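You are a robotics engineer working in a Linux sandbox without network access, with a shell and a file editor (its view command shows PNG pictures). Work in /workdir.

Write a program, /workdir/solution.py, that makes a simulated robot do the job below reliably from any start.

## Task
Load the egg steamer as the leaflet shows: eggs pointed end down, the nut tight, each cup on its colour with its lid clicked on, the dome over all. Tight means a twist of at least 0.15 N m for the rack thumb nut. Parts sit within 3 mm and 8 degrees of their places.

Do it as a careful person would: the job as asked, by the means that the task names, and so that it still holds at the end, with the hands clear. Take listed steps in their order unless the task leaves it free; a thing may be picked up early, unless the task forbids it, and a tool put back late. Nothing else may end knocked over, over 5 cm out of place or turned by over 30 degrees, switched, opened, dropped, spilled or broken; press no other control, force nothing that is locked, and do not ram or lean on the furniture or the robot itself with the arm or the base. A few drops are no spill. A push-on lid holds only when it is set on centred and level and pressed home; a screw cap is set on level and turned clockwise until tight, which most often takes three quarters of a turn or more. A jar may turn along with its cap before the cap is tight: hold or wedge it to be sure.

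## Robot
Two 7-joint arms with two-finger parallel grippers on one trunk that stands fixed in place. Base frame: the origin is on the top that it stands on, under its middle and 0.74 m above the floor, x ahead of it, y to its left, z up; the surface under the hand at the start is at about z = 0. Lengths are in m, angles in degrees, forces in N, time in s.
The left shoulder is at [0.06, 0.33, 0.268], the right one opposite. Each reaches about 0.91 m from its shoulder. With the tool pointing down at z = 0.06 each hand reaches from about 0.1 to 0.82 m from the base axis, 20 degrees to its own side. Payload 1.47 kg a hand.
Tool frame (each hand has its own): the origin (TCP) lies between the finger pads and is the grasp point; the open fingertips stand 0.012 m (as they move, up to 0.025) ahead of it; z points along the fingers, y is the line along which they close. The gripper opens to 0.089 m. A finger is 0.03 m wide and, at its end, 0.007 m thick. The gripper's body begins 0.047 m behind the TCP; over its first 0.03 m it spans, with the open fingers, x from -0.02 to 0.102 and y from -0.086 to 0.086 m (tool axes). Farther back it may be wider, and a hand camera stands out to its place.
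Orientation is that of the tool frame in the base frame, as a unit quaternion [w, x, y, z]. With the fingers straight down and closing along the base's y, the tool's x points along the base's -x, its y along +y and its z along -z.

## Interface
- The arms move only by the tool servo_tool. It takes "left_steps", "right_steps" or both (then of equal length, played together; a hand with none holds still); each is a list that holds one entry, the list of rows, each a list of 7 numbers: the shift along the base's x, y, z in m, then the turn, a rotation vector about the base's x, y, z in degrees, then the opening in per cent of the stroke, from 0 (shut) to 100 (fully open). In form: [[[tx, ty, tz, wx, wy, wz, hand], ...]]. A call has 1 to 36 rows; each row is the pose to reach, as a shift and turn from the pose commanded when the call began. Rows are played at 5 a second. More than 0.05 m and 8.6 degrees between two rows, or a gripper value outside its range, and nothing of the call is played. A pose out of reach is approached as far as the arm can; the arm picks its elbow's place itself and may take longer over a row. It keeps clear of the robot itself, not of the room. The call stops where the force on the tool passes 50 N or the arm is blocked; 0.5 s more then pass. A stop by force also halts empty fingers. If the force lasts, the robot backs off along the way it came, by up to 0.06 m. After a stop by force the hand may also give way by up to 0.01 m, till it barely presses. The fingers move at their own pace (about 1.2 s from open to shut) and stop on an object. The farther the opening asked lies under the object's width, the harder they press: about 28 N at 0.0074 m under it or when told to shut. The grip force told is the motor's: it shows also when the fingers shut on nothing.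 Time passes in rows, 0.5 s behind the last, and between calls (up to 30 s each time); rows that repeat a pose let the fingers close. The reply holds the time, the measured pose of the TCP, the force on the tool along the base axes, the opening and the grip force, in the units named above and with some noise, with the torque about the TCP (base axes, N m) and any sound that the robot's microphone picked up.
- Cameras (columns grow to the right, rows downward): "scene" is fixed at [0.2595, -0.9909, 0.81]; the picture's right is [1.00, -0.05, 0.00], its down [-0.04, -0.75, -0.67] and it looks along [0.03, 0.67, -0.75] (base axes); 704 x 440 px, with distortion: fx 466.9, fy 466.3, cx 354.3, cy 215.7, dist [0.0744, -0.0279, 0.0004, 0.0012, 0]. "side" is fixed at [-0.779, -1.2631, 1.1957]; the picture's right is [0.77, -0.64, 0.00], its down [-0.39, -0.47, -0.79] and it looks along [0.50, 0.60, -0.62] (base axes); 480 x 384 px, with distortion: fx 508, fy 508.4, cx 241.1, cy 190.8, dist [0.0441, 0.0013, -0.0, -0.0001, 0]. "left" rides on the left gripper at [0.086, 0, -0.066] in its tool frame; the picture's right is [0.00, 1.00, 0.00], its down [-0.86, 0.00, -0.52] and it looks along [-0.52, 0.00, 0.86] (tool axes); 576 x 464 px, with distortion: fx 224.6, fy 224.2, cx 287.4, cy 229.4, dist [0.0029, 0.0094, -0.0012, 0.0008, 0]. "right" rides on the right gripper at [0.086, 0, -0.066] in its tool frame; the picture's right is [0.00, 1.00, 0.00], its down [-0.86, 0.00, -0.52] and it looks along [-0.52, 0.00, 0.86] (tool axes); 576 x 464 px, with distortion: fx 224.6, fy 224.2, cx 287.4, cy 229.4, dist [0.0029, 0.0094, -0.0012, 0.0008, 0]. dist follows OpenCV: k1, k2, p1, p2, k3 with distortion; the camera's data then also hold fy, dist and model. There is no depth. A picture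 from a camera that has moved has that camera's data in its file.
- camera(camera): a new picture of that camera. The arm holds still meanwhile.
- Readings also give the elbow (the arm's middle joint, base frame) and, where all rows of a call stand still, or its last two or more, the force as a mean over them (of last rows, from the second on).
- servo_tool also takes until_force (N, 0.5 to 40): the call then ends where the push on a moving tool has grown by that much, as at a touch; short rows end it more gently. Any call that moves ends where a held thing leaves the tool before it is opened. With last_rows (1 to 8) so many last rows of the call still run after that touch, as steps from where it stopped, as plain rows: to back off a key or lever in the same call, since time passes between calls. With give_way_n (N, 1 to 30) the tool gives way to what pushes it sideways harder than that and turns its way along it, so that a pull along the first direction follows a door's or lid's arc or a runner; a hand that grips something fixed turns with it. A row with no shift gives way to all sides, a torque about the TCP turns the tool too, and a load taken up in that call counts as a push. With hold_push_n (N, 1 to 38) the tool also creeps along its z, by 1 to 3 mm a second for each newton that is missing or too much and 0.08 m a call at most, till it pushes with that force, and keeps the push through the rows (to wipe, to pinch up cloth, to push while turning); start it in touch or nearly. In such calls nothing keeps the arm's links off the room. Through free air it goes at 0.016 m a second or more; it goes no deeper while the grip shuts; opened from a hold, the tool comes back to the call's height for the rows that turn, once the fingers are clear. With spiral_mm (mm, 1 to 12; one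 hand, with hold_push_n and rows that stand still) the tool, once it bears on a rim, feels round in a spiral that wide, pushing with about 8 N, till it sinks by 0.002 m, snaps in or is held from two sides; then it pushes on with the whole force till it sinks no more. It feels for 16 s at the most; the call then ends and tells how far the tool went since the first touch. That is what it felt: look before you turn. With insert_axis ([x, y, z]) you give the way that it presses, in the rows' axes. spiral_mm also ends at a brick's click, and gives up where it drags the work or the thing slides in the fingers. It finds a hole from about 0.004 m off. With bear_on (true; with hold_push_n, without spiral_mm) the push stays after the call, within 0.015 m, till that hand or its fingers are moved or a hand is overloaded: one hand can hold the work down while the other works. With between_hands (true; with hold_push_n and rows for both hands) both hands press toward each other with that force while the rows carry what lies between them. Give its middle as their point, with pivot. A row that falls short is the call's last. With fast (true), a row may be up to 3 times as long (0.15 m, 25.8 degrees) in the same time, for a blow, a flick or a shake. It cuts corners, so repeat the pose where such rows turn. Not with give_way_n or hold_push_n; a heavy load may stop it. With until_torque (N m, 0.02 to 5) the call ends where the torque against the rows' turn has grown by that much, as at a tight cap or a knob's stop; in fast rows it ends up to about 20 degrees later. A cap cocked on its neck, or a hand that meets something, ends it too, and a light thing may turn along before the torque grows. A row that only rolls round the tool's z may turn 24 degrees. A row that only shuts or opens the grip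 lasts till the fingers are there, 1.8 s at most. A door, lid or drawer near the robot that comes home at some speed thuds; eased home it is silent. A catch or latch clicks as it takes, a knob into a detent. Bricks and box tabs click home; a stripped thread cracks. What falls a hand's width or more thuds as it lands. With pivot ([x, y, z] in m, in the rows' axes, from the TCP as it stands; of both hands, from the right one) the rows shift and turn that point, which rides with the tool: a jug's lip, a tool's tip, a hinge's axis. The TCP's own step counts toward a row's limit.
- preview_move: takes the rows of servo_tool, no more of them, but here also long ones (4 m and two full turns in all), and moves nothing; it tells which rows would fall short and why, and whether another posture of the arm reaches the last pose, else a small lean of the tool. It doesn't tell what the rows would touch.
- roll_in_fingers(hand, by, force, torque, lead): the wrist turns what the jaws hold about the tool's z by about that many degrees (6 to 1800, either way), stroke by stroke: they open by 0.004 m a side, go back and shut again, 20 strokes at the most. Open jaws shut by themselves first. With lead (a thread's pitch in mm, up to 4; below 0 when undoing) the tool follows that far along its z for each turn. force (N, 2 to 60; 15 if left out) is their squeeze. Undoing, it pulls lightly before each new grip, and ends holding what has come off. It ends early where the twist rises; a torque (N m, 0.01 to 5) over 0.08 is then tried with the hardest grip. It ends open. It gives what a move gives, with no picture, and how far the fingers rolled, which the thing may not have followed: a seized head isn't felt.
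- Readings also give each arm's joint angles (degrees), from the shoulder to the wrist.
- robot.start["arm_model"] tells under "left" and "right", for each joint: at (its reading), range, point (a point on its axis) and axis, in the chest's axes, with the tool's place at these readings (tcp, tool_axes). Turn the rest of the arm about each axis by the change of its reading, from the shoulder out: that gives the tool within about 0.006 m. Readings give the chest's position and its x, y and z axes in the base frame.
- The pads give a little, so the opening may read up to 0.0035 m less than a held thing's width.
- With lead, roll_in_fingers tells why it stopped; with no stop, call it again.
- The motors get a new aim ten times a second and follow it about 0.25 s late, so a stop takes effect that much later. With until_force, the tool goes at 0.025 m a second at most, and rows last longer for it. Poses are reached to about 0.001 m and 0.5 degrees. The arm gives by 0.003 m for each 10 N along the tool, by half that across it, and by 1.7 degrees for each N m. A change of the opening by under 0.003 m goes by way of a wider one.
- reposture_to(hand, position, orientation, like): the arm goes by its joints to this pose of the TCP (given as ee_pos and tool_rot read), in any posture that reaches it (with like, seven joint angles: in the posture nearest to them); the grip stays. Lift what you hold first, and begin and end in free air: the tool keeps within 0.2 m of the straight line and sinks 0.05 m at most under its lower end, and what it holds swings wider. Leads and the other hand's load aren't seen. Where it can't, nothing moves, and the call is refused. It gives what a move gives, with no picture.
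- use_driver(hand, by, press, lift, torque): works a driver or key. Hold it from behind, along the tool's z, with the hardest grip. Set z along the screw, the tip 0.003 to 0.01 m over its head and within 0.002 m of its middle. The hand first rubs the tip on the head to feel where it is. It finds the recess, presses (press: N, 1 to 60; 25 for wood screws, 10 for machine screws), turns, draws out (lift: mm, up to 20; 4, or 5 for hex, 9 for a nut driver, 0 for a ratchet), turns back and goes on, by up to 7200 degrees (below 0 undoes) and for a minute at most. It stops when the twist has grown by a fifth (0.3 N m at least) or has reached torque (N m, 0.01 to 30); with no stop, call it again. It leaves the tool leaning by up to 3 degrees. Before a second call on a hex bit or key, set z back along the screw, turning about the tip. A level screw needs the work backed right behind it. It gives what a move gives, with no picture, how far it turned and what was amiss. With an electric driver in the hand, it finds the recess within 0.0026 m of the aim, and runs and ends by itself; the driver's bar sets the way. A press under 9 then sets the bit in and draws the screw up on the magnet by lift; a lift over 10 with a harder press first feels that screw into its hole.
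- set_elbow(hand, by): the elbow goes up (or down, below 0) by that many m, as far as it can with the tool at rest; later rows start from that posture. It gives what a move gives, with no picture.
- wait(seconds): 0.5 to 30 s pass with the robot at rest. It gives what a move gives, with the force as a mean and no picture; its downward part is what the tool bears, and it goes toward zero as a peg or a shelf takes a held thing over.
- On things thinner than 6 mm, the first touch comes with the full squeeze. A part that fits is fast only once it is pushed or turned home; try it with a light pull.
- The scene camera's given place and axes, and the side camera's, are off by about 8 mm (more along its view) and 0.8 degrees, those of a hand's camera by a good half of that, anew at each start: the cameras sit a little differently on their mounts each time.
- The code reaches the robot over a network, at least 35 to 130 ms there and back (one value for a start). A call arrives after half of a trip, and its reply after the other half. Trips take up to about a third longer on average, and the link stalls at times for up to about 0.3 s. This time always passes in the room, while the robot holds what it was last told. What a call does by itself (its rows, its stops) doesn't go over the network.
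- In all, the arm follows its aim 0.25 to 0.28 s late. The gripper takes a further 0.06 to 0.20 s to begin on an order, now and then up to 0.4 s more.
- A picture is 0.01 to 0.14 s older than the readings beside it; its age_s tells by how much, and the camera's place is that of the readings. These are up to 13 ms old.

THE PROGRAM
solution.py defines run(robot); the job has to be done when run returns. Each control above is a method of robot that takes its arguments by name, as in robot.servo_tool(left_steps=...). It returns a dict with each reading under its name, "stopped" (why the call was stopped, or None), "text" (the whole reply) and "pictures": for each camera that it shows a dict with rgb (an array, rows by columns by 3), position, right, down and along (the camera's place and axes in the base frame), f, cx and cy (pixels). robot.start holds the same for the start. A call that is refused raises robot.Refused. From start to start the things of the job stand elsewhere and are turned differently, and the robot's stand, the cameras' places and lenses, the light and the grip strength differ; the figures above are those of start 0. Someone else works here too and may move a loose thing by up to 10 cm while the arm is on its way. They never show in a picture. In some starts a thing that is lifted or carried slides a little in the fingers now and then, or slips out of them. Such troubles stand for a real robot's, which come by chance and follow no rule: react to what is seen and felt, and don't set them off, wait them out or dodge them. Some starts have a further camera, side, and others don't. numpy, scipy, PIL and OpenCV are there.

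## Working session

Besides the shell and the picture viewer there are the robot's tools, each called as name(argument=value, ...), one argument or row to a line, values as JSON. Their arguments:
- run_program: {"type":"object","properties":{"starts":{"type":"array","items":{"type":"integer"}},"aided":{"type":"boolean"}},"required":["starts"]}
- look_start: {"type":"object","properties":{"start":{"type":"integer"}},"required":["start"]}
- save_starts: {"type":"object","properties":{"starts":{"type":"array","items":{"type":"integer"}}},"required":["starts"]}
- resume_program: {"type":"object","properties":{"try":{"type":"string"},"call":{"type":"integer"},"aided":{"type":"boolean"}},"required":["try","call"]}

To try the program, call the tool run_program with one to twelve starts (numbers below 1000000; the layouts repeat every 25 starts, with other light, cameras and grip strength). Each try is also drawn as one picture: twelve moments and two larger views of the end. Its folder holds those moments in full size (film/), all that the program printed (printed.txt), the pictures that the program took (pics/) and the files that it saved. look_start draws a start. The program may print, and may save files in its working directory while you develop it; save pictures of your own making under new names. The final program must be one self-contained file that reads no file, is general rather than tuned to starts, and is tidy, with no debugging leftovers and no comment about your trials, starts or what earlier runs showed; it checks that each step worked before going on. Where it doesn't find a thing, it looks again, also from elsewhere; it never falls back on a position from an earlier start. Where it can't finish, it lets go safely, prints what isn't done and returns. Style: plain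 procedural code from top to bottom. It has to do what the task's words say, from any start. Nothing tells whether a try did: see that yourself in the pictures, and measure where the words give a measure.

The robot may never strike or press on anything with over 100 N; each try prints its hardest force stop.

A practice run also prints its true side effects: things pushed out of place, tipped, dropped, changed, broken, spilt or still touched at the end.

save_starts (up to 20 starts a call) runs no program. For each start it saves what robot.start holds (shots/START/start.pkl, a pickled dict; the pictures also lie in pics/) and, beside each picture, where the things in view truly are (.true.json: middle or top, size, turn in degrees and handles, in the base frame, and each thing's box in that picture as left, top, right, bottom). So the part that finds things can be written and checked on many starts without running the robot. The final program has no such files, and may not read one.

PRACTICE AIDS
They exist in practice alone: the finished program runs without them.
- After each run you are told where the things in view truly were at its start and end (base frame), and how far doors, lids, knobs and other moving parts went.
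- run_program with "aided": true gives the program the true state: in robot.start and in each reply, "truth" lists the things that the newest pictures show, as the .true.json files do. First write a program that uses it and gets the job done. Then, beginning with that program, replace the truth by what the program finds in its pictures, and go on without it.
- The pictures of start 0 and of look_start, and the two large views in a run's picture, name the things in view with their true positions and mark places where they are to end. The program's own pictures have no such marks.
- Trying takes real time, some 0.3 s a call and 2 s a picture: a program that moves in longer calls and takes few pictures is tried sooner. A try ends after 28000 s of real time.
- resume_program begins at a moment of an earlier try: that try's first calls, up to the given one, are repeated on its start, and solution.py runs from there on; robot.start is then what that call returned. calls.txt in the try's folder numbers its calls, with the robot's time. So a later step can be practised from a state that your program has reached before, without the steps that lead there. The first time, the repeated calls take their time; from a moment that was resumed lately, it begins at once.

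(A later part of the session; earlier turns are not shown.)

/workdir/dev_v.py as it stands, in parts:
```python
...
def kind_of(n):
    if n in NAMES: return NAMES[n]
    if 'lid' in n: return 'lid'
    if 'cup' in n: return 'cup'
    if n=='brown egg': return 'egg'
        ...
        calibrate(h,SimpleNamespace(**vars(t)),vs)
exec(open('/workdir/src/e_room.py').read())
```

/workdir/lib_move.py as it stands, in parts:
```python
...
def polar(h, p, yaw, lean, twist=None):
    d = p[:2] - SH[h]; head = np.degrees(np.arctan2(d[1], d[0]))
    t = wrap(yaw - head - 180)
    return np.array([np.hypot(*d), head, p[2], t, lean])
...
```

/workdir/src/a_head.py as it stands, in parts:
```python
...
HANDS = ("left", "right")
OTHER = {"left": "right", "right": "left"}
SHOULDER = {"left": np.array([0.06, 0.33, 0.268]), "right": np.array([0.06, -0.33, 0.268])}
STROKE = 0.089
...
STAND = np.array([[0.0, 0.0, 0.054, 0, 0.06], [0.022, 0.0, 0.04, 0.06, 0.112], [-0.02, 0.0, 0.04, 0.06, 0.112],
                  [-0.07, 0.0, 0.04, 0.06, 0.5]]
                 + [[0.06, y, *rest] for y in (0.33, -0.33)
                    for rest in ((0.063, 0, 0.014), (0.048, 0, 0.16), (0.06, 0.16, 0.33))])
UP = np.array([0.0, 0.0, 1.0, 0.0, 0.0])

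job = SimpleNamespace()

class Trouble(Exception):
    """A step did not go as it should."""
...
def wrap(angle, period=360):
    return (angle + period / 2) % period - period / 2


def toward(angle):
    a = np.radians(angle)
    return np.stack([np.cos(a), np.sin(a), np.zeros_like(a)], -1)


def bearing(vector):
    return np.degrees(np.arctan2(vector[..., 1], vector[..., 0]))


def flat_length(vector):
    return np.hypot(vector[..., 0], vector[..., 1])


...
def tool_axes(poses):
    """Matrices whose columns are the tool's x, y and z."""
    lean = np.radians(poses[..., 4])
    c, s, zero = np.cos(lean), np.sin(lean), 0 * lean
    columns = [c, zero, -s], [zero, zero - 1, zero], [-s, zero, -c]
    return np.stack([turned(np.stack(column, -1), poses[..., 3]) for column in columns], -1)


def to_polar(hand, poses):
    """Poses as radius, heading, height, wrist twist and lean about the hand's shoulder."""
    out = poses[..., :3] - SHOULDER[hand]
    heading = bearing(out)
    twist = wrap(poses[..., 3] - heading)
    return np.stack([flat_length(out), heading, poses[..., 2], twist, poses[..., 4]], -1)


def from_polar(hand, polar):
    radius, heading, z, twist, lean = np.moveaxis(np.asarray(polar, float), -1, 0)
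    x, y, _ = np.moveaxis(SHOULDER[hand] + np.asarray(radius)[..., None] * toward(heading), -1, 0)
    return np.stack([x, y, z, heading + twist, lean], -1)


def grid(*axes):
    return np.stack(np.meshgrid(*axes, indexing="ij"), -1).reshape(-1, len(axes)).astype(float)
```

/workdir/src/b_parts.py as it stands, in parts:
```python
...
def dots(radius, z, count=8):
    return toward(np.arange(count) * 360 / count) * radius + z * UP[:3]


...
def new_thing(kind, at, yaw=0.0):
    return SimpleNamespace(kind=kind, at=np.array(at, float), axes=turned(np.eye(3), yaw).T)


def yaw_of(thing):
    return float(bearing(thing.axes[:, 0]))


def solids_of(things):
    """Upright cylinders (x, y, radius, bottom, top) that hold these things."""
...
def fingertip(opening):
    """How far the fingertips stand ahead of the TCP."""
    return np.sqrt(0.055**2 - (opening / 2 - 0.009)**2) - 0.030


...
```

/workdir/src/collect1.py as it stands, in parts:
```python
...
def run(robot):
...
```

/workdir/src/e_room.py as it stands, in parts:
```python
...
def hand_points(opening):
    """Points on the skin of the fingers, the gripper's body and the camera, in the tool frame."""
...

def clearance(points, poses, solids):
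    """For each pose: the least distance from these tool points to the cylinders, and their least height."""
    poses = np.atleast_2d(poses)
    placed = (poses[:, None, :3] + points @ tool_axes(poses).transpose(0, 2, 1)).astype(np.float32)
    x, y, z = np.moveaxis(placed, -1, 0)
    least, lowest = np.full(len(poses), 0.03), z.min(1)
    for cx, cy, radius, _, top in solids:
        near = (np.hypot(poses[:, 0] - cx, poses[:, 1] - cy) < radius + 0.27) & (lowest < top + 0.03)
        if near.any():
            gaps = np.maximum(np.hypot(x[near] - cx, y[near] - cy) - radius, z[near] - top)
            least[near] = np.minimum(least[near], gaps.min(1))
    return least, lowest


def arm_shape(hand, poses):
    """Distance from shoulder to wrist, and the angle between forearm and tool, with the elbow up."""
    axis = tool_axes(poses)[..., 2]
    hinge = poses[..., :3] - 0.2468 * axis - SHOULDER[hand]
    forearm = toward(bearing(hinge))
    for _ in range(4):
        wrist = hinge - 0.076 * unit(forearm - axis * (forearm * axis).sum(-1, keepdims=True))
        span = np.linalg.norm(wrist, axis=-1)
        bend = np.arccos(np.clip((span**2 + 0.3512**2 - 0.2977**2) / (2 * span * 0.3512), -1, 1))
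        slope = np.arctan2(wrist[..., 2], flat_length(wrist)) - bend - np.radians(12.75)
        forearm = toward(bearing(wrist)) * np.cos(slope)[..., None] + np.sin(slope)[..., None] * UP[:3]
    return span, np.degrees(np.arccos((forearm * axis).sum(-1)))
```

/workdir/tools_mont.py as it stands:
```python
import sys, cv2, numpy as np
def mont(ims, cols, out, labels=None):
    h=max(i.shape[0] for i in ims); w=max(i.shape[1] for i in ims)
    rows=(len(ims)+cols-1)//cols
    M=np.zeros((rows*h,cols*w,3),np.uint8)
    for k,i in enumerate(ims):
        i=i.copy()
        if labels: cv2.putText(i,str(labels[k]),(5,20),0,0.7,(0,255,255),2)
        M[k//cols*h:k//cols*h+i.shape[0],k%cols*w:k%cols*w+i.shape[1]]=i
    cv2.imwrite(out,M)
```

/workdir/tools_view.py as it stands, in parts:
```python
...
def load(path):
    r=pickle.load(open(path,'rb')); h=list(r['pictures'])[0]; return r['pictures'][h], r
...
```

```bash
cd /workdir; python3 - <<'E'
s=open('src/e_room.py').read()
old=s[s.index('def clearance'):s.index('def arm_shape')]
new='''def obstacles(without=None):
    return np.concatenate([STAND, job.tray, solids_of([thing for thing in job.things if thing is not without])])


def clearance(points, poses, solids):
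    """For each pose: the least distance from these tool points to the cylinders, and their least height.

    The room behind the racks, where the leaflet leans, counts as taken.
    """
    placed = (poses[:, None, :3] + points @ tool_axes(poses).transpose(0, 2, 1)).astype(np.float32)
    x, y, z = np.moveaxis(placed, -1, 0)
    least = np.max([job.far_edge + 0.25 * z - x, z - 0.29, -0.2 - y], axis=0).min(1, initial=0.03)
    lowest = z.min(1)
    for cx, cy, radius, _, top in solids:
        near = (np.hypot(poses[:, 0] - cx, poses[:, 1] - cy) < radius + 0.27) & (lowest < top + 0.03)
        if near.any():
            gaps = np.maximum(np.hypot(x[near] - cx, y[near] - cy) - radius, z[near] - top)
            least[near] = np.minimum(least[near], gaps.min(1))
    return least, lowest


'''
s=s.replace(old,new).rstrip()+'''


def strain(hand, poses):
    """0 where the arm holds these poses with ease, 1 at the limit of its reach or its joints."""
    span, bend = arm_shape(hand, poses)
    twist = np.abs(to_polar(hand, poses)[..., 3])
    return np.max([0 * span, (span - 0.54) / 0.075, (0.2 - span) / 0.06, (45 - bend) / 22, (twist - 90) / 50], axis=0)


def strain_cost(hand, poses):
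    effort = strain(hand, poses)
    return effort**2 + np.where(effort > 1, BARRED * effort, 0)


def squeeze_cost(gaps, wanted):
    return 2 * np.clip(1 - gaps / wanted, 0, None)**2 + np.where(gaps < 0.001, BARRED * (1 - gaps / 0.02), 0)


'''
open('src/e_room.py','w').write(s)
s=open('src/a_head.py').read()
s=s.replace('UP = np.array([0.0, 0.0, 1.0, 0.0, 0.0])\n','UP = np.array([0.0, 0.0, 1.0, 0.0, 0.0])\nBARRED = 100.0\n')
open('src/a_head.py','w').write(s)
E
cat > src/f_move.py <<'E'
# ------------------------------------------------------------------ motion

def command(name, **arguments):
    """Call a control of the robot and keep its readings. Returns why it stopped, if it did."""
    job.reading = getattr(job.robot, name)(**arguments)
    job.heard += " ".join(re.findall(r"heard: .*", job.reading["text"]))
    return job.reading["stopped"] or ""


def tool_frame(hand):
    w, x, y, z = job.reading[hand + "_tool_rot"]
    return np.array(job.reading[hand + "_ee_pos"]), Rotation.from_quat([x, y, z, w]).as_matrix()


def pose_of(hand):
    at, axes = tool_frame(hand)
    return np.r_[at, bearing(axes[:, 1]) + 90, np.degrees(np.arctan2(-axes[2, 0], -axes[2, 2]))]


def play(hand, poses, **options):
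    """Take the hand through these poses. Returns whether a touch ended the move."""
    while len(poses):
        count = min(36, np.sum(np.abs(poses[:, 3] - poses[0, 3]) < 150))
        at, axes = tool_frame(hand)
        turns = Rotation.from_matrix(tool_axes(poses[:count]) @ axes.T).as_rotvec(degrees=True)
        rows = np.column_stack([poses[:count, :3] - at, turns, np.full(count, 100 * job.opening[hand] / STROKE)])
        stopped = command("servo_tool", **{hand + "_steps": [rows.tolist()]}, **options)
        if job.load and job.load.hand == hand and job.reading[hand + "_opening"] < job.load.least_width:
            job.load.thing.lost, job.load = True, None
            raise Trouble("it slipped out of the fingers")
        if "as much as was asked" in stopped or "hold_push_n" in options:
            return True
        miss = pose_of(hand) - poses[count - 1]
        if stopped or np.linalg.norm(miss[:3]) > 0.012 or np.abs(wrap(miss[3:])).max() > 3:
            raise Trouble(stopped or "the arm fell short of its aim")
        poses = poses[count:]
    return False


def set_fingers(hand, opening):
    job.opening[hand] = opening
    command("servo_tool", **{hand + "_steps": [[[0, 0, 0, 0, 0, 0, 100 * opening / STROKE]]]})


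def feel_to(hand, goal, force=5, step=0.004):
    """Go slowly and straight to a pose near by. Returns whether a touch ended the move."""
    start = pose_of(hand)
    way = np.r_[goal[:3] - start[:3], wrap(goal[3:] - start[3:])]
    count = int(max(np.linalg.norm(way[:3]) / step, np.abs(way[3:]).max() / 2)) + 1
    return play(hand, start + way * np.arange(1, count + 1)[:, None] / count, until_force=force)


def home_in(hand, goal):
    """Take out what is left of the arm's error at a pose."""
    for _ in range(3):
        if np.linalg.norm(pose_of(hand)[:3] - goal[:3]) > 0.0007:
            play(hand, goal[None])


def leg(hand, start, end, straight=False):
    """Poses between two polar poses, round the shoulder or straight, with a gentle start and stop."""
    first, last = from_polar(hand, start), from_polar(hand, end)
    way = end - start
    length = np.linalg.norm([way[0], way[2], np.radians(way[1]) * max(start[0], end[0])])
    rows = max(length / 0.04, np.hypot(way[1] + way[3], way[4]) / 7.5)
    if rows < 0.02:
        return np.empty((0, 5))
    share = np.linspace(0, 1, int(1.5 * rows) + 3)[1:, None]
    share = share**2 * (3 - 2 * share)
    return first + (last - first) * share if straight else from_polar(hand, start + way * share)


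def hazard(hand, poses, points, solids):
    """What it costs to pass these poses: time, strain, nearness to things and flying lower than they stand."""
    gaps, lowest = clearance(points, poses, solids)
    loose = solids[len(STAND):]
    near = flat_length(poses[:, None, :2] - loose[:, :2]) < loose[:, 2] + 0.14
    headroom = lowest - (near * loose[:, 4]).max(1, initial=job.unknown_height)
    return 0.1 + strain_cost(hand, poses) + 4 * squeeze_cost(gaps, 0.02) + 0.5 * np.clip(1 - headroom / 0.025, 0, 2)


def cheapest(hand, routes, points, solids):
    """Of these lists of polar poses, the cost, the legs and the end of the one that is best to follow."""
    best = np.inf, [], None
    for stops, straight in routes:
        legs = [leg(hand, a, b, straight) for a, b in zip(stops, stops[1:])]
        legs = [poses for poses in legs if len(poses)]
        cost = sum(0.3 + hazard(hand, poses, points, solids).sum() for poses in legs)
        if cost < best[0]:
            best = cost, legs, stops
    return best


def ways_up(polar, height):
    """Ways from a polar pose up to a height: straight, or slanting away from or toward the shoulder."""
    rise = max(height - polar[2], 0)
    ways = [[polar, polar + UP * rise]]
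    for first in (0, 0.04) if rise > 0.04 else (0,) if rise else ():
        for shift in (0.07, 0.14) if polar[0] < 0.35 else (-0.07,):
            ways.append([polar, polar + UP * first, polar + UP * rise + [shift, 0, 0, 0, 0]])
    return [(stops, False) for stops in ways]


def route(hand, start, end, points, solids):
    """The legs of a good way from one polar pose to another: up, across and down."""
    routes = []
    for height in np.arange(min(start[2], end[2]), 0.37, 0.03):
        out, back = (cheapest(hand, ways_up(polar, height), points, solids)[2] for polar in (start, end))
        routes += [(out + back[::-1], straight) for straight in (False, True)]
    return cheapest(hand, routes, points, solids)[1]


def travel(hand, goal):
    """Go to a pose by a way that is clear for the hand and for what it holds."""
    points, solids = hand_points(job.opening[hand]), obstacles()
    if job.load and job.load.hand == hand:
        points, solids = np.concatenate([points, job.load.points]), obstacles(job.load.thing)
    start = to_polar(hand, pose_of(hand))
    wrist = job.reading[hand + "_joint angles"][6] * (1 if hand == "left" else -1)
    start[3] = wrist + wrap(start[3] - wrist)
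    legs = route(hand, start, to_polar(hand, goal), points, solids)
    gaps, _ = clearance(points, np.concatenate([pose_of(hand)[None], goal[None], *legs]), solids)
    if gaps.min() < min(0.002, gaps[0] - 0.002):
        raise Trouble("there is no clear way")
    for poses in legs:
        play(hand, poses)
        raise_elbow(hand)


def raise_elbow(hand):
    """Bring the elbow back up if it has drifted to the side."""
    elbow, tool = (np.array(job.reading[hand + name]) - SHOULDER[hand] for name in ("_elbow", "_ee_pos"))
    wrist = tool - 0.2468 * tool_frame(hand)[1][:, 2]
    if abs(elbow @ toward(bearing(wrist) + 90)) > 0.09:
        command("set_elbow", hand=hand, by=0.3)


def park(hand):
    pose = from_polar(hand, {"left": [0.42, 15, 0.33, 0, 0], "right": [0.48, -75, 0.3, 0, 0]}[hand])
    if np.linalg.norm(pose_of(hand)[:3] - pose[:3]) > 0.02:
        travel(hand, pose)


def take_turn(hand, opening):
    """Get the other hand out of the way, so that this one can work."""
    park(OTHER[hand])
    job.hand, job.opening[hand] = hand, opening


E
cat > src/h_plan.py <<'E'
# ---------------------------------------------------------------- planning

def grip(widths, squeeze, low, leans, depth):
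    """How a part is gripped and set in.

    Widths are those across its sides, one for a round part. The fingers are asked to close by the
    squeeze beyond that, with their tips so low over its foot and the hand leaning within these
    limits. Depth is how far above its seat the part begins to meet it.
    """
    return SimpleNamespace(widths=widths, squeeze=squeeze, low=low, leans=leans, depth=depth)


GRIPS = {
    "egg rack": grip((0.019, 0.026), 0.019, 0.007, (-20, 20), 0.038),
    "egg": grip((0.0424,), 0.004, 0.0245, (-20, 20), 0.012),
    "post": grip((0.019, 0.0256), 0.019, 0.027, (-25, 30), 0.018),
    "cup rack": grip((0.019, 0.026), 0.019, 0.013, (-25, 20), 0.034),
    "nut": grip((0.0256,), 0.019, 0.003, (-25, 30), 0.008),
    "cup": grip((0.0455,), 0.0045, 0.011, (-20, 35), 0.007),
    "lid": grip((0.053,), 0.006, 0.002, (-15, 25), 0.007),
    "dome": grip((0.0316,), 0.019, 0.13, (-10, 10), 0.106),
}
SPARE = 0.008


def in_steamer(kind):
    return [thing for thing in job.things if thing.kind == kind and thing.seat]


def free_seats(kind):
    """The empty places for this kind of part: what carries each, where on that it lies, and its colour."""
    carrier, offsets, height = {
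        "egg rack": ("base", [0], 0.04), "egg": ("egg rack", EGG_SEATS, 0), "post": ("base", [0], 0.06),
        "cup rack": ("post", [0], 0.048), "nut": ("post", [0], 0.074), "cup": ("cup rack", CUP_SEATS, 0.0043),
        "lid": ("cup", [0], 0.0232), "dome": ("base", [0], 0.04)}[kind]
    seats = [SimpleNamespace(carrier=thing, index=k, offset=offset + height * UP[:3],
                             colour=CUP_COLOURS[k] if kind == "cup" else None)
             for thing in in_steamer(carrier) for k, offset in enumerate(offsets)]
    return [seat for seat in seats
            if not any(part.seat.carrier is seat.carrier and part.seat.index == seat.index for part in in_steamer(kind))]


def seated(kind, seat):
    """A part as it should stand on this seat."""
    return new_thing(kind, seat.carrier.at + seat.carrier.axes @ seat.offset, yaw_of(seat.carrier))


def grip_poses(thing, width, turns, leans):
    """Poses that hold the thing, with the hand turned so far from the thing's own axis and leaning so."""
    yaws = turns + (yaw_of(thing) if SHAPES[thing.kind].period else 0)
    tip, s, c = fingertip(width), np.sin(np.radians(leans)), np.cos(np.radians(leans))
    at = thing.at + toward(yaws) * np.asarray((tip - 0.014 * c) * s)[..., None]
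    return np.stack([at[..., 0], at[..., 1], at[..., 2] + GRIPS[thing.kind].low + tip * c + 0.013 * np.abs(s), yaws, leans], -1)


def drawn_back(poses):
    """Poses from which the camera sees what the fingers are about to grip."""
    back = 0.05 * tool_axes(poses)[..., 2]
    return poses + 0.025 * UP - np.concatenate([back, 0 * back[..., :2]], -1)


def held_over(poses, part):
    """Poses raised so far that a part, from its seat, hangs above all that is in the steamer."""
    top = solids_of([thing for thing in job.things if thing.seat])[:, 4].max()
    return poses + UP * max(0.05, top + 0.02 - part.at[2])


def grip_costs(thing, width, options, taking):
    """For each hand: what it costs to take the thing from where it is, or to leave it there, in each of these ways."""
    poses, points, solids = grip_poses(thing, width, *options.T), hand_points(width + SPARE), obstacles()
    solids = solids[flat_length(solids[:, :2] - thing.at[:2]) > 0.01]
    raised = [poses + 0.025 * UP, drawn_back(poses)] if taking else [held_over(poses, thing)]
    costs = {hand: np.max([strain_cost(hand, each) for each in [poses] + raised], axis=0) for hand in HANDS}
    usable = np.minimum(*costs.values()) < 2 * BARRED
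    gaps, lowest = clearance(points, poses[usable], solids)
    room = squeeze_cost(gaps, 0.006) + BARRED * (lowest < min(GRIPS[thing.kind].low, 0.008) - 0.001)
    room += squeeze_cost(clearance(points, raised[-1][usable], solids)[0], 0.012)
    for cost in costs.values():
        cost[usable] += room
    return costs


def best_plan(kind, things, seats):
    """Which of these things goes to which seat next, by which hand, and how the hand is turned at both ends."""
    way, best = GRIPS[kind], SimpleNamespace(cost=np.inf)
    leans = np.arange(way.leans[0], way.leans[1] + 1, 5)
    for side, width in enumerate(way.widths):
        turns = 90 * side + np.arange(0, 360, 180 if SHAPES[kind].period else 6)
        options = grid(turns, leans)
        takes = [grip_costs(thing, width, options, True) for thing in things]
        leaves = [grip_costs(seated(kind, seat), width, options, False) for seat in seats]
        for thing, take in zip(things, takes):
            for seat, leave in zip(seats, leaves):
                for hand in HANDS if seat.colour == thing.colour else ():
                    first, second = (costs[hand].reshape(len(turns), len(leans)) for costs in (take, leave))
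                    totals = first.min(0) + second.min(0) + (leans / 30)**2 + 0.3 * (hand != job.hand) + 0.2 * side
                    totals += [job.failed.count((kind, hand, lean)) for lean in leans]
                    k = totals.argmin()
                    if totals[k] < best.cost:
                        best = SimpleNamespace(cost=totals[k], thing=thing, seat=seat, hand=hand, width=width, lean=leans[k],
                                               take=turns[first[:, k].argmin()], leave=turns[second[:, k].argmin()])
    if best.cost >= BARRED:
        raise Trouble("no hand can both take it and set it in")
    return best


E
cat > dev_plan.py <<'E'
from dev_v import *
import json,sys
for f in ('f_move','h_plan'): exec(open(f'/workdir/src/{f}.py').read())
def layout(s):
    T=[]
    for f in glob.glob(f'/workdir/shots/{s}/pics/*.true.json'):
        J=json.load(open(f)); J=J if isinstance(J,list) else J['things']
        for t in J:
            k=kind_of(t['name'])
            if k and not any(o.kind==k and flat_length(o.at-np.array(t['centre']))<.01 for o in T):
                th=new_thing(k,[*t['centre'][:2],0],t['yaw']); th.colour=t['name'].split()[0] if k=='cup' else None; T.append(th)
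    if os.path.exists(f'/workdir/tmp/known{s}.pkl'):
        T=[t for t in T if t.kind!='lid']+[t for t in pickle.load(open(f'/workdir/tmp/known{s}.pkl','rb')) if t.kind=='lid']
    for t in T:
        t.seat=None; t.colour=getattr(t,'colour',None)
    return T
E
python3 - <<'E'
from dev_plan import *
from collections import Counter
for s in range(25): print(s,dict(Counter(t.kind for t in layout(s))))
E
```

```text
0 {'base': 1, 'egg rack': 1, 'egg': 6, 'post': 1, 'cup rack': 1, 'cup': 4, 'dome': 1, 'nut': 1}
1 {'base': 1, 'egg rack': 1, 'egg': 6, 'post': 1, 'cup rack': 1, 'cup': 4, 'dome': 1, 'nut': 1}
2 {'base': 1, 'egg rack': 1, 'egg': 6, 'post': 1, 'cup rack': 1, 'cup': 4, 'dome': 1, 'nut': 1, 'lid': 4}
3 {'base': 1, 'egg rack': 1, 'egg': 6, 'post': 1, 'cup rack': 1, 'cup': 4, 'dome': 1, 'nut': 1, 'lid': 4}
4 {'base': 1, 'egg rack': 1, 'egg': 6, 'post': 1, 'cup rack': 1, 'cup': 4, 'dome': 1, 'nut': 1, 'lid': 4}
5 {'base': 1, 'egg rack': 1, 'egg': 6, 'post': 1, 'cup rack': 1, 'cup': 4, 'dome': 1, 'nut': 1, 'lid': 4}
6 {'base': 1, 'egg rack': 1, 'egg': 6, 'post': 1, 'cup rack': 1, 'cup': 4, 'dome': 1, 'nut': 1, 'lid': 4}
7 {'base': 1, 'egg rack': 1, 'egg': 6, 'post': 1, 'cup rack': 1, 'cup': 4, 'dome': 1, 'nut': 1, 'lid': 4}
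8 {'base': 1, 'egg rack': 1, 'egg': 6, 'post': 1, 'cup rack': 1, 'cup': 4, 'dome': 1, 'nut': 1, 'lid': 4}
9 {'base': 1, 'egg rack': 1, 'egg': 6, 'post': 1, 'cup rack': 1, 'cup': 4, 'dome': 1, 'nut': 1, 'lid': 4}
10 {'base': 1, 'egg rack': 1, 'egg': 6, 'post': 1, 'cup rack': 1, 'cup': 4, 'dome': 1, 'nut': 1, 'lid': 4}
11 {'base': 1, 'egg rack': 1, 'egg': 6, 'post': 1, 'cup rack': 1, 'cup': 4, 'dome': 1, 'nut': 1, 'lid': 4}
12 {'base': 1, 'egg rack': 1, 'egg': 6, 'post': 1, 'cup rack': 1, 'cup': 4, 'dome': 1, 'nut': 1}
13 {'base': 1, 'egg rack': 1, 'egg': 6, 'post': 1, 'cup rack': 1, 'cup': 4, 'dome': 1, 'nut': 1}
14 {'base': 1, 'egg rack': 1, 'egg': 6, 'post': 1, 'cup rack': 1, 'cup': 4, 'dome': 1, 'nut': 1}
15 {'base': 1, 'egg rack': 1, 'egg': 6, 'post': 1, 'cup rack': 1, 'cup': 4, 'dome': 1, 'nut': 1, 'lid': 4}
16 {'base': 1, 'egg rack': 1, 'egg': 6, 'post': 1, 'cup rack': 1, 'cup': 4, 'dome': 1, 'nut': 1}
17 {'base': 1, 'egg rack': 1, 'egg': 6, 'post': 1, 'cup rack': 1, 'cup': 4, 'dome': 1, 'nut': 1}
18 {'base': 1, 'egg rack': 1, 'egg': 6, 'post': 1, 'cup rack': 1, 'cup': 4, 'dome': 1, 'nut': 1}
19 {'base': 1, 'egg rack': 1, 'egg': 6, 'post': 1, 'cup rack': 1, 'cup': 4, 'dome': 1, 'nut': 1}
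20 {'base': 1, 'egg rack': 1, 'egg': 6, 'post': 1, 'cup rack': 1, 'cup': 4, 'dome': 1, 'nut': 1}
21 {'base': 1, 'egg rack': 1, 'egg': 6, 'post': 1, 'cup rack': 1, 'cup': 4, 'dome': 1, 'nut': 1}
22 {'base': 1, 'egg rack': 1, 'egg': 6, 'post': 1, 'cup rack': 1, 'cup': 4, 'dome': 1, 'nut': 1}
23 {'base': 1, 'egg rack': 1, 'egg': 6, 'post': 1, 'cup rack': 1, 'cup': 4, 'dome': 1, 'nut': 1}
24 {'base': 1, 'egg rack': 1, 'egg': 6, 'post': 1, 'cup rack': 1, 'cup': 4, 'dome': 1, 'nut': 1}
```

```bash
cd /workdir; cat >> dev_plan.py <<'E'
def underside(thing):
    return thing.at + np.concatenate([dots(SHAPES[thing.kind].radius * k / 3, 0, 8 * k) for k in (1, 2, 3)])
PARK={"left": [0.42, 15, 0.33, 0, 0], "right": [0.48, -75, 0.3, 0, 0]}
def simulate(T,routes=True,verbose=True):
    job.things=T; job.failed=[]; job.hand='left'; job.unknown_height=0
    base=[t for t in T if t.kind=='base'][0]; base.seat=SimpleNamespace()
    job.tray=np.array([[*t.at[:2],.036,0,.021] for t in T if t.kind=='egg'])
    job.far_edge=max(t.at[0]+SHAPES[t.kind].radius for t in T if t.kind in('base','egg rack','cup rack'))+.035
    at={h:np.array(PARK[h],float) for h in HANDS}; out=''; worst=0; rows=0
    def go(h,goal,pts,sol):
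        nonlocal out,rows
        if not routes: return
        legs=route(h,at[h],to_polar(h,goal),pts,sol)
        P=np.concatenate([from_polar(h,at[h])[None],goal[None],*legs]); g,_=clearance(pts,P,sol); st=strain(h,P).max(); rows+=len(P)+3*len(legs)
        if g.min()<min(.008,g[0]-.002,g[1]-.002) or st>1 : out+=f'!route(g{g.min()*1e3:.0f},s{st:.2f})'
        at[h]=to_polar(h,goal)
    for kind in ['egg rack']+['egg']*6+['post','cup rack','nut']+['cup']*4+['lid']*4+['dome']:
        things=[t for t in T if t.kind==kind and not t.seat]
        if not things: continue
        try: p=best_plan(kind,things,free_seats(kind))
        except Trouble as e:
            out+=f' {kind}:FAIL'; s=free_seats(kind); t=things[0]; s=[x for x in s if x.colour==t.colour][0]; q=seated(kind,s); t.at,t.axes,t.seat=q.at,q.axes,s; continue
        h=p.hand; out+=f' {kind[0]+kind[-1]}:{h[0].upper()}{p.lean}/{p.cost:.1f}'
        if h!=job.hand: go(job.hand,from_polar(job.hand,PARK[job.hand]),hand_points(.05),obstacles())
        job.hand=h; t=p.thing; q=seated(kind,p.seat)
        a=grip_poses(t,p.width,p.take,p.lean); b=grip_poses(q,p.width,p.leave,p.lean)
        go(h,drawn_back(a),hand_points(p.width+SPARE),obstacles())
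        load=(underside(t)-a[:3])@tool_axes(a); at[h]=to_polar(h,a+.025*UP)
        go(h,held_over(b,q),np.r_[hand_points(p.width),load],obstacles(t))
        t.at,t.axes,t.seat=q.at,q.axes,p.seat
    return out+f' rows {rows}'
E
cat > /tmp/t3.py <<'E'
from dev_plan import *
for s in map(int,os.environ['SS'].split()):
    t0=time.time(); print(s,simulate(layout(s),routes=os.environ.get('R','1')=='1'),f'{time.time()-t0:.0f}s',flush=True)
E
(SS="0 1 2 3 4 5 6 7 8 9 10 11 12" R=0 OMP_NUM_THREADS=1 python3 - < /tmp/t3.py > /tmp/o1 2>&1 &  SS="13 14 15 16 17 18 19 20 21 22 23 24" R=0 OMP_NUM_THREADS=1 python3 - < /tmp/t3.py > /tmp/o2 2>&1; wait); cat /tmp/o1 /tmp/o2
```

```text
Still running in the background as job /tmp/bash_jobs.1000/44337fb93180 (pid 3781).
```

```bash
cat /tmp/o1 /tmp/o2; top -bn1 | head -12
```

```text
0  ek:L5/0.2 eg:L10/0.2 eg:L10/0.2 eg:L10/0.2 eg:R10/0.4 eg:R10/0.1 eg:R10/0.3 pt:R5/0.2 ck:R-10/1.0 nt:R5/0.0 cp:R10/0.2 cp:L10/0.7 cp:L-15/0.6 cp:L-20/1.3 de:R0/0.3 rows 0 57s
1  ek:L5/0.2 eg:L10/0.3 eg:L10/0.2 eg:L10/0.3 eg:R5/0.4 eg:R10/0.1 eg:R15/0.4 pt:R5/0.1 ck:R-10/1.0 nt:R5/0.0 cp:R10/0.3 cp:R15/0.3 cp:R20/0.6 cp:R20/0.7 de:R0/0.0 rows 0 62s
2  ek:L5/0.3 eg:L10/0.1 eg:L10/0.2 eg:L10/0.3 eg:R10/0.4 eg:R10/0.2 eg:R20/0.7 pt:R10/0.3 ck:R0/0.9 nt:R10/0.1 cp:R10/0.2 cp:R15/0.4 cp:R20/0.5 cp:R35/1.5 ld:R10/0.2 ld:R10/0.2 ld:R15/0.3 ld:R15/0.4 de:R0/0.0 rows 0 64s
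3  ek:L5/0.2 eg:L10/0.1 eg:L10/0.2 eg:L10/0.3 eg:R10/0.4 eg:R15/0.3 eg:L-5/1.5 pt:L5/0.4 ck:L10/1.3 nt:R15/0.6 cp:R10/0.2 cp:R25/0.7 cp:R5/1.3 cp:R30/1.6 ld:R10/0.1 ld:R10/0.2 ld:R15/0.3 ld:R15/0.3 de:R0/0.0 rows 0 64s
4  ek:L0/0.4 eg:L10/0.1 eg:L10/0.1 eg:L10/0.5 eg:R10/0.5 eg:R10/0.2 eg:L-10/0.8 pt:R5/0.4 ck:R0/0.8 nt:R5/0.0 cp:R10/0.2 cp:R10/0.3 cp:R15/0.3 cp:R15/0.4 ld:R10/0.1 ld:R10/0.2 ld:R10/0.2 ld:R15/0.3 de:R0/0.0 rows 0 67s
5  ek:L0/0.3 eg:L10/0.2 eg:L10/0.1 eg:L10/0.4 eg:L-10/0.5 eg:R10/0.5 eg:R15/0.6 pt:R5/0.3 ck:R-5/0.9 nt:R5/0.0 cp:R10/0.3 cp:R10/0.3 cp:R15/0.3 cp:R20/0.7 ld:R10/0.1 ld:R10/0.1 ld:R10/0.2 ld:R15/0.3 de:R0/0.0 rows 0 60s
6  ek:L5/0.5 eg:L5/0.1 eg:L5/0.1 eg:R10/0.5 eg:R10/0.3 eg:R5/0.5 eg:R15/0.4 pt:R10/0.1 ck:R0/0.8 nt:R5/0.0 cp:R15/0.3 cp:R20/0.5 cp:R30/1.4 cp:R30/1.4 ld:R10/0.1 ld:R10/0.1 ld:R10/0.2 ld:R15/0.3 de:R0/0.0 rows 0 60s
7  ek:L5/0.4 eg:L10/0.1 eg:L10/0.1 eg:R10/0.5 eg:R10/0.2 eg:R15/0.4 eg:L-5/0.8 pt:R5/0.5 ck:R5/0.9 nt:R10/0.1 cp:R10/0.3 cp:R15/0.3 cp:R30/1.2 cp:R5/1.2 ld:R10/0.2 ld:R10/0.2 ld:R15/0.3 ld:R15/0.3 de:R0/0.0 rows 0 60s
8  ek:L5/0.4 eg:L10/0.2 eg:L10/0.2 eg:R10/0.4 eg:R10/0.2 eg:R15/0.5 eg:L0/1.3 pt:R10/0.7 ck:R5/1.0 nt:R10/0.2 cp:R15/0.4 cp:R20/0.7 cp:R20/0.7 cp:R35/1.5 ld:R10/0.2 ld:R10/0.2 ld:R15/0.3 ld:R15/0.3 de:R0/0.0 rows 0 71s
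13  ek:R10/0.6 eg:R10/0.2 eg:R10/0.3 eg:R10/0.3 eg:R10/0.3 eg:R10/0.3 eg:R15/0.4 pt:R5/0.0 ck:R0/0.8 nt:R5/0.0 cp:R15/0.3 cp:R15/0.3 cp:R15/0.4 cp:R30/1.1 de:R0/0.0 rows 0 50s
14  ek:R10/0.6 eg:R10/0.2 eg:R10/0.1 eg:R10/0.3 eg:R10/0.2 eg:R10/0.3 eg:R10/0.3 pt:R5/0.0 ck:R0/0.8 nt:R5/0.0 cp:R15/0.3 cp:R20/0.5 cp:R-20/0.8 cp:R25/0.9 de:R0/0.0 rows 0 51s
15  ek:L10/0.4 eg:L10/0.2 eg:L10/0.2 eg:L10/0.3 eg:R5/0.3 eg:R5/0.1 eg:R10/0.2 pt:R10/0.6 ck:R-15/1.2 nt:R-10/0.3 cp:R10/0.2 cp:L5/0.3 cp:L20/0.7 cp:R25/1.4 ld:R5/0.1 ld:R15/0.3 ld:R15/0.3 ld:R15/0.3 de:R0/0.0 rows 0 58s
16  ek:L5/0.1 eg:L10/0.3 eg:L10/0.2 eg:L10/0.3 eg:L10/0.3 eg:R5/0.4 eg:R10/0.1 pt:R5/0.0 ck:R-20/1.4 nt:R-10/0.1 cp:R10/0.2 cp:L0/0.3 cp:L-15/0.5 cp:R20/0.8 de:R0/0.0 rows 0 51s
17  ek:R10/0.5 eg:R10/0.2 eg:R10/0.1 eg:R10/0.2 eg:R10/0.3 eg:R10/0.3 eg:R15/0.6 pt:R5/0.0 ck:R-5/1.0 nt:R5/0.1 cp:R10/0.2 cp:R15/0.3 cp:R15/0.3 cp:R20/0.5 de:R0/0.0 rows 0 58s
18  ek:L0/0.5 eg:L10/0.1 eg:L10/0.2 eg:L10/0.4 eg:L-15/0.4 eg:R10/0.4 eg:R10/0.3 pt:R10/0.2 ck:R0/0.9 nt:R0/0.0 cp:R10/0.2 cp:R10/0.3 cp:R15/0.4 cp:R30/1.3 de:R0/0.0 rows 0 57s
19  ek:L5/0.2 eg:L10/0.1 eg:L10/0.1 eg:L10/0.3 eg:L10/0.3 eg:R10/0.4 eg:R15/0.3 pt:R5/0.1 ck:R-5/1.1 nt:R10/0.3 cp:R10/0.2 cp:R10/0.3 cp:R20/0.5 cp:R20/0.6 de:R0/0.0 rows 0 56s
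20  ek:L0/0.5 eg:L5/0.2 eg:L5/0.1 eg:L5/0.5 eg:L-10/0.4 eg:R10/0.6 eg:R10/0.3 pt:R5/0.0 ck:R-10/1.0 nt:R0/0.0 cp:R15/0.3 cp:R10/0.3 cp:R20/0.7 cp:R25/0.8 de:R0/0.0 rows 0 52s
21  ek:L5/0.2 eg:L10/0.3 eg:L10/0.3 eg:L10/0.3 eg:R5/0.4 eg:R5/0.1 eg:R5/0.2 pt:R-5/0.1 ck:L10/1.4 nt:L15/0.3 cp:L-10/0.2 cp:L-15/0.4 cp:R10/0.6 cp:R25/0.9 de:R0/0.0 rows 0 48s
22  ek:L10/0.4 eg:L10/0.1 eg:L10/0.2 eg:L10/0.4 eg:L-10/0.4 eg:R10/0.4 eg:R10/0.3 pt:R5/0.1 ck:R-5/0.9 nt:R0/0.0 cp:R10/0.3 cp:R10/0.3 cp:R20/0.4 cp:R30/1.1 de:R0/0.0 rows 0 59s
23  ek:R10/0.6 eg:R10/0.1 eg:R10/0.2 eg:R10/0.3 eg:R10/0.3 eg:R10/0.3 eg:R10/0.3 pt:R5/0.0 ck:R-5/0.9 nt:R5/0.1 cp:R10/0.2 cp:R15/0.3 cp:L-10/0.5 cp:R25/1.2 de:R0/0.0 rows 0 58s
top - 21:56:02 up  2:54,  0 users,  load average: 2.03, 1.81, 1.33
Tasks: 76 total, 3 running, 73 sleep, 0 d-sleep, 0 stopped, 0 zombie
%Cpu(s): 95.7 us,  2.1 sy,  0.0 ni,  0.0 id,  0.0 wa,  0.0 hi,  0.0 si,  2.1 st 
MiB Mem :   3987.3 total,   3577.9 free,    408.9 used,    219.9 buff/cache     
MiB Swap:      0.0 total,      0.0 free,      0.0 used.   3578.3 avail Mem 

  PID USER      PR  NI    VIRT    RES    SHR S  %CPU  %MEM     TIME+ COMMAND
 3787 agent     20   0  406344  99156  43572 R  94.4   2.4  10:05.27 python3.13
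 3786 agent     20   0  406324  99260  43704 R  89.7   2.4  10:03.72 python3.13
  439 root      20   0   40236  22820   5536 S   4.7   0.6   2:19.98 python3.13
    1 root      10 -10   67528  12984   9972 S   0.0   0.3   0:51.25 process_a+
    2 root      20   0       0      0      0 S   0.0   0.0   0:00.00 kthreadd
```

```bash
cd /workdir; kill -- -$(cat /tmp/bash_jobs.1000/44337fb93180/pid); python3 - <<'E'
s=open('src/e_room.py').read()
old=s[s.index('    placed = (poses'):s.index('def arm_shape')]
new='''    axes = tool_axes(poses).astype(np.float32)
    x, y, z = (axes[:, k] @ points.T.astype(np.float32) + poses[:, k, None].astype(np.float32) for k in range(3))
    behind = np.maximum(np.maximum(job.far_edge + 0.25 * z - x, z - 0.29), -0.2 - y)
    least, lowest = behind.min(1, initial=0.03), z.min(1)
    spread = np.array([np.min(each, axis=0, initial=9) for each in (x, y, z, -x, -y)]).T
    for cx, cy, radius, _, top in solids.astype(np.float32):
        near = (spread < np.array([cx + radius, cy + radius, top, radius - cx, radius - cy]) + 0.03).all(1)
        if near.any():
            gaps = np.maximum(np.sqrt((x[:, near] - cx)**2 + (y[:, near] - cy)**2) - radius, z[:, near] - top)
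            least = np.minimum(least, gaps.min(1))
    return least, lowest


'''
s=s.replace(old,new).replace('(45 - bend) / 22','(40 - bend) / 17')
open('src/e_room.py','w').write(s)
s=open('src/h_plan.py').read()
s=s.replace('(leans / 30)**2','(leans / leans.max())**2')
open('src/h_plan.py','w').write(s)
s=open('dev_plan.py').read()
s=s.replace("job.far_edge=max(","job.far_edge=float(max(").replace("'cup rack'))+.035","'cup rack')))+.035")
open('dev_plan.py','w').write(s)
E
cat > /tmp/t4.py <<'E'
from dev_plan import *
import cProfile,pstats
cProfile.run("print(simulate(layout(3)))",'/tmp/prof')
pstats.Stats('/tmp/prof').sort_stats('cumtime').print_stats(18)
E
OMP_NUM_THREADS=1 python3 - < /tmp/t4.py | cut -c1-400
```

```text
 ek:L5/0.2 eg:L5/0.2 eg:L5/0.2 eg:L5/0.3 eg:L-5/0.5 eg:R5/0.5 eg:R15/0.8 pt:R15/0.4 ck:R5/1.1 nt:R-15/0.3 cp:R10/0.2 cp:R25/0.6 cp:R30/1.1 cp:R35/1.2 ld:R5/0.1 ld:R10/0.2 ld:R10/0.2 ld:R10/0.3 de:R0/0.0 rows 1448
Mon Dec 21 21:57:02 2026    /tmp/prof

         6444131 function calls (6444121 primitive calls) in 39.341 seconds

   Ordered by: cumulative time
   List reduced from 261 to 18 due to restriction <18>

   ncalls  tottime  percall  cumtime  percall filename:lineno(function)
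        1    0.000    0.000   39.341   39.341 {built-in method builtins.exec}
        1    0.000    0.000   39.341   39.341 <string>:1(<module>)
        1    0.005    0.005   39.335   39.335 /workdir/dev_plan.py:20(simulate)
       39    0.004    0.000   28.837    0.739 /workdir/dev_plan.py:26(go)
       39    0.007    0.000   28.394    0.728 <string>:104(route)
      785    0.076    0.000   28.342    0.036 <string>:82(cheapest)
     3021    0.030    0.000   24.570    0.008 {built-in method builtins.sum}
     7642    0.041    0.000   24.539    0.003 <string>:88(<genexpr>)
     4621    0.579    0.000   24.453    0.005 <string>:73(hazard)
     4856   13.647    0.003   23.876    0.005 <string>:30(clearance)
     1119    0.009    0.000   16.411    0.015 <string>:108(<genexpr>)
       19    0.017    0.001   10.116    0.532 <string>:83(best_plan)
       98    0.163    0.002   10.070    0.103 <string>:68(grip_costs)
     5111    0.192    0.000    8.682    0.002 <string>:69(strain_cost)
     5150    0.270    0.000    8.549    0.002 <string>:62(strain)
     5150    2.115    0.000    7.583    0.001 <string>:48(arm_shape)
   816401    4.961    0.000    4.961    0.000 {method 'reduce' of 'numpy.ufunc' objects}
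     6222    0.354    0.000    3.694    0.001 <string>:60(leg)
```

```bash
cd /workdir; (SS="0 1 2 3 4 5 6 7 8 9 10 11 12" OMP_NUM_THREADS=1 python3 - < /tmp/t3.py > /tmp/o1 2>&1 &  SS="13 14 15 16 17 18 19 20 21 22 23 24" OMP_NUM_THREADS=1 python3 - < /tmp/t3.py > /tmp/o2 2>&1; wait); cat /tmp/o1 /tmp/o2 | sed -E 's/ (eg|ld):[LR]-?[0-9]+\/0\.[0-9]//g'
```

```text
0  ek:L5/0.2 pt:R0/0.2 ck:R-5/1.1 nt:R0/0.0 cp:R10/0.2 cp:L10/0.6 cp:L-20/0.5!route(g5,s0.37) cp:L-20/1.2 de:R0/0.3 rows 1121 27s
1  ek:L5/0.1 pt:R0/0.1 ck:R-10/1.1 nt:R0/0.0 cp:R10/0.1 cp:R15/0.2 cp:R20/0.5 cp:R20/0.5 de:R0/0.0 rows 1098 26s
2  ek:L5/0.3 eg:L-5/1.1 pt:R5/0.6 ck:R0/0.9 nt:R5/0.0 cp:R15/0.2 cp:R15/0.3 cp:R20/0.3 cp:R35/1.1 de:R0/0.0 rows 1603 33s
3  ek:L5/0.2 pt:R15/0.4 ck:R5/1.1 nt:R-15/0.3 cp:R10/0.2 cp:R25/0.6 cp:R30/1.1 cp:R35/1.2 de:R0/0.0 rows 1448 34s
4  ek:L0/0.2 pt:R5/0.0 ck:R0/0.8 nt:R5/0.0 cp:R10/0.1 cp:R10/0.1 cp:R10/0.1 cp:R20/0.3 de:R0/0.0 rows 1391 32s
5  ek:L0/0.2 pt:R5/0.3 ck:R-5/0.9 nt:R0/0.0 cp:R10/0.1 cp:R10/0.1 cp:R10/0.1 cp:R25/0.5 de:R0/0.0 rows 1367 32s
6  ek:L0/0.5 pt:R5/0.1 ck:R0/0.8 nt:R0/0.0 cp:R10/0.1 cp:R20/0.3 cp:R30/1.1 cp:R35/1.1 de:R0/0.0 rows 1448 33s
7  ek:L5/0.4 pt:R5/0.2 ck:R0/0.9 nt:R5/0.1 cp:R10/0.1 cp:R15/0.2 cp:R30/0.9 cp:R35/1.1 de:R0/0.0 rows 1457 33s
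8  ek:L5/0.3 pt:R10/0.4 ck:R5/1.1 nt:R10/0.1 cp:R20/0.3 cp:R20/0.5 cp:R25/0.5 cp:R35/1.1 de:R0/0.0 rows 1469 32s
9  ek:L5/0.3 pt:R10/0.6 ck:R5/1.0 nt:R5/0.0 cp:R20/0.4 cp:R20/0.4 cp:R20/0.5 cp:R30/0.8 de:R0/0.0 rows 1659 32s
10  ek:L5/0.2 pt:R-5/0.0 ck:L5/1.5 nt:R-5/0.3 cp:L0/0.3 cp:L-15/0.3 cp:L-15/0.3 cp:R-20/0.7 de:R0/0.0 rows 1554 29s
11  ek:L5/0.2 pt:R0/0.2 ck:L5/1.4 nt:R5/0.3 cp:R10/0.1 cp:R10/0.1 cp:R15/0.3 cp:L-5/0.4 de:R0/0.0 rows 1509 28s
12  ek:L0/0.3 pt:R0/0.0 ck:R0/0.8 nt:R0/0.0 cp:R10/0.2 cp:R20/0.4 cp:R30/1.0 cp:R30/1.2 de:R0/0.0 rows 1186 24s
13  ek:R5/0.7 pt:R5/0.0 ck:R0/0.8 nt:R0/0.0 cp:R10/0.1 cp:R15/0.2 cp:R15/0.3 cp:R30/0.9 de:R0/0.0 rows 995 30s
14  ek:R5/0.6 pt:R0/0.0 ck:R0/0.8 nt:R0/0.0 cp:R10/0.1 cp:R20/0.4 cp:R-20/0.5 cp:R25/0.7 de:R0/0.0 rows 1062 26s
15  ek:L5/0.4 pt:R10/0.6 ck:L5/1.4 nt:L15/0.3 cp:L5/0.0 cp:L-15/0.3 cp:L20/0.6 cp:R25/1.1 de:R0/0.0 rows 1431 32s
16  ek:L5/0.1 pt:R0/0.0 ck:L5/1.4 nt:R-10/0.4 cp:R10/0.1 cp:R15/0.3 cp:L0/0.3 cp:R20/0.7 de:R0/0.0 rows 1238 27s
17  ek:R5/0.4 pt:R0/0.3 ck:R-5/1.0 nt:R5/0.0 cp:R10/0.1 cp:R10/0.1 cp:R10/0.1 cp:R20/0.4 de:R0/0.0 rows 1131 27s
18  ek:L0/0.4 pt:R10/0.2 ck:R0/0.9 nt:R0/0.0 cp:R10/0.1 cp:R10/0.2 cp:R20/0.3 cp:R35/1.0 de:R0/0.0 rows 1142 23s
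19  ek:L5/0.1 pt:R5/0.0 ck:R-5/1.2 nt:R-15/0.3 cp:R10/0.1 cp:R10/0.1 cp:R20/0.4 cp:R20/0.5 de:R0/0.0 rows 1059 25s
20  ek:L0/0.4 pt:R5/0.0 ck:R-10/1.1 nt:R0/0.0 cp:R10/0.1 cp:R10/0.1 cp:R25/0.5 cp:R25/0.6 de:R0/0.0 rows 1100 26s
21  ek:L5/0.1 pt:R-5/0.0 ck:L5/1.4 nt:L10/0.2 cp:L-10/0.1 cp:L-15/0.3 cp:R10/0.4 cp:R25/0.6 de:R0/0.0 rows 1123 24s
22  ek:L0/0.3 pt:R5/0.1 ck:R-5/0.9 nt:R0/0.0 cp:R10/0.1 cp:R15/0.2 cp:R20/0.3 cp:R30/0.8 de:R0/0.0 rows 1077 25s
23  ek:R5/0.6 pt:R0/0.0 ck:R-5/0.9 nt:R5/0.0 cp:R10/0.1 cp:R10/0.1 cp:L-10/0.4 cp:R25/1.0 de:R0/0.0 rows 1065 25s
24  ek:L10/0.3 pt:R-5/0.1 ck:L10/1.5 nt:R-15/0.8!route(g5,s0.40) cp:R10/0.1 cp:R10/0.1 cp:L-5/0.3 cp:L25/0.5 de:R0/0.3 rows 1254 25s
```

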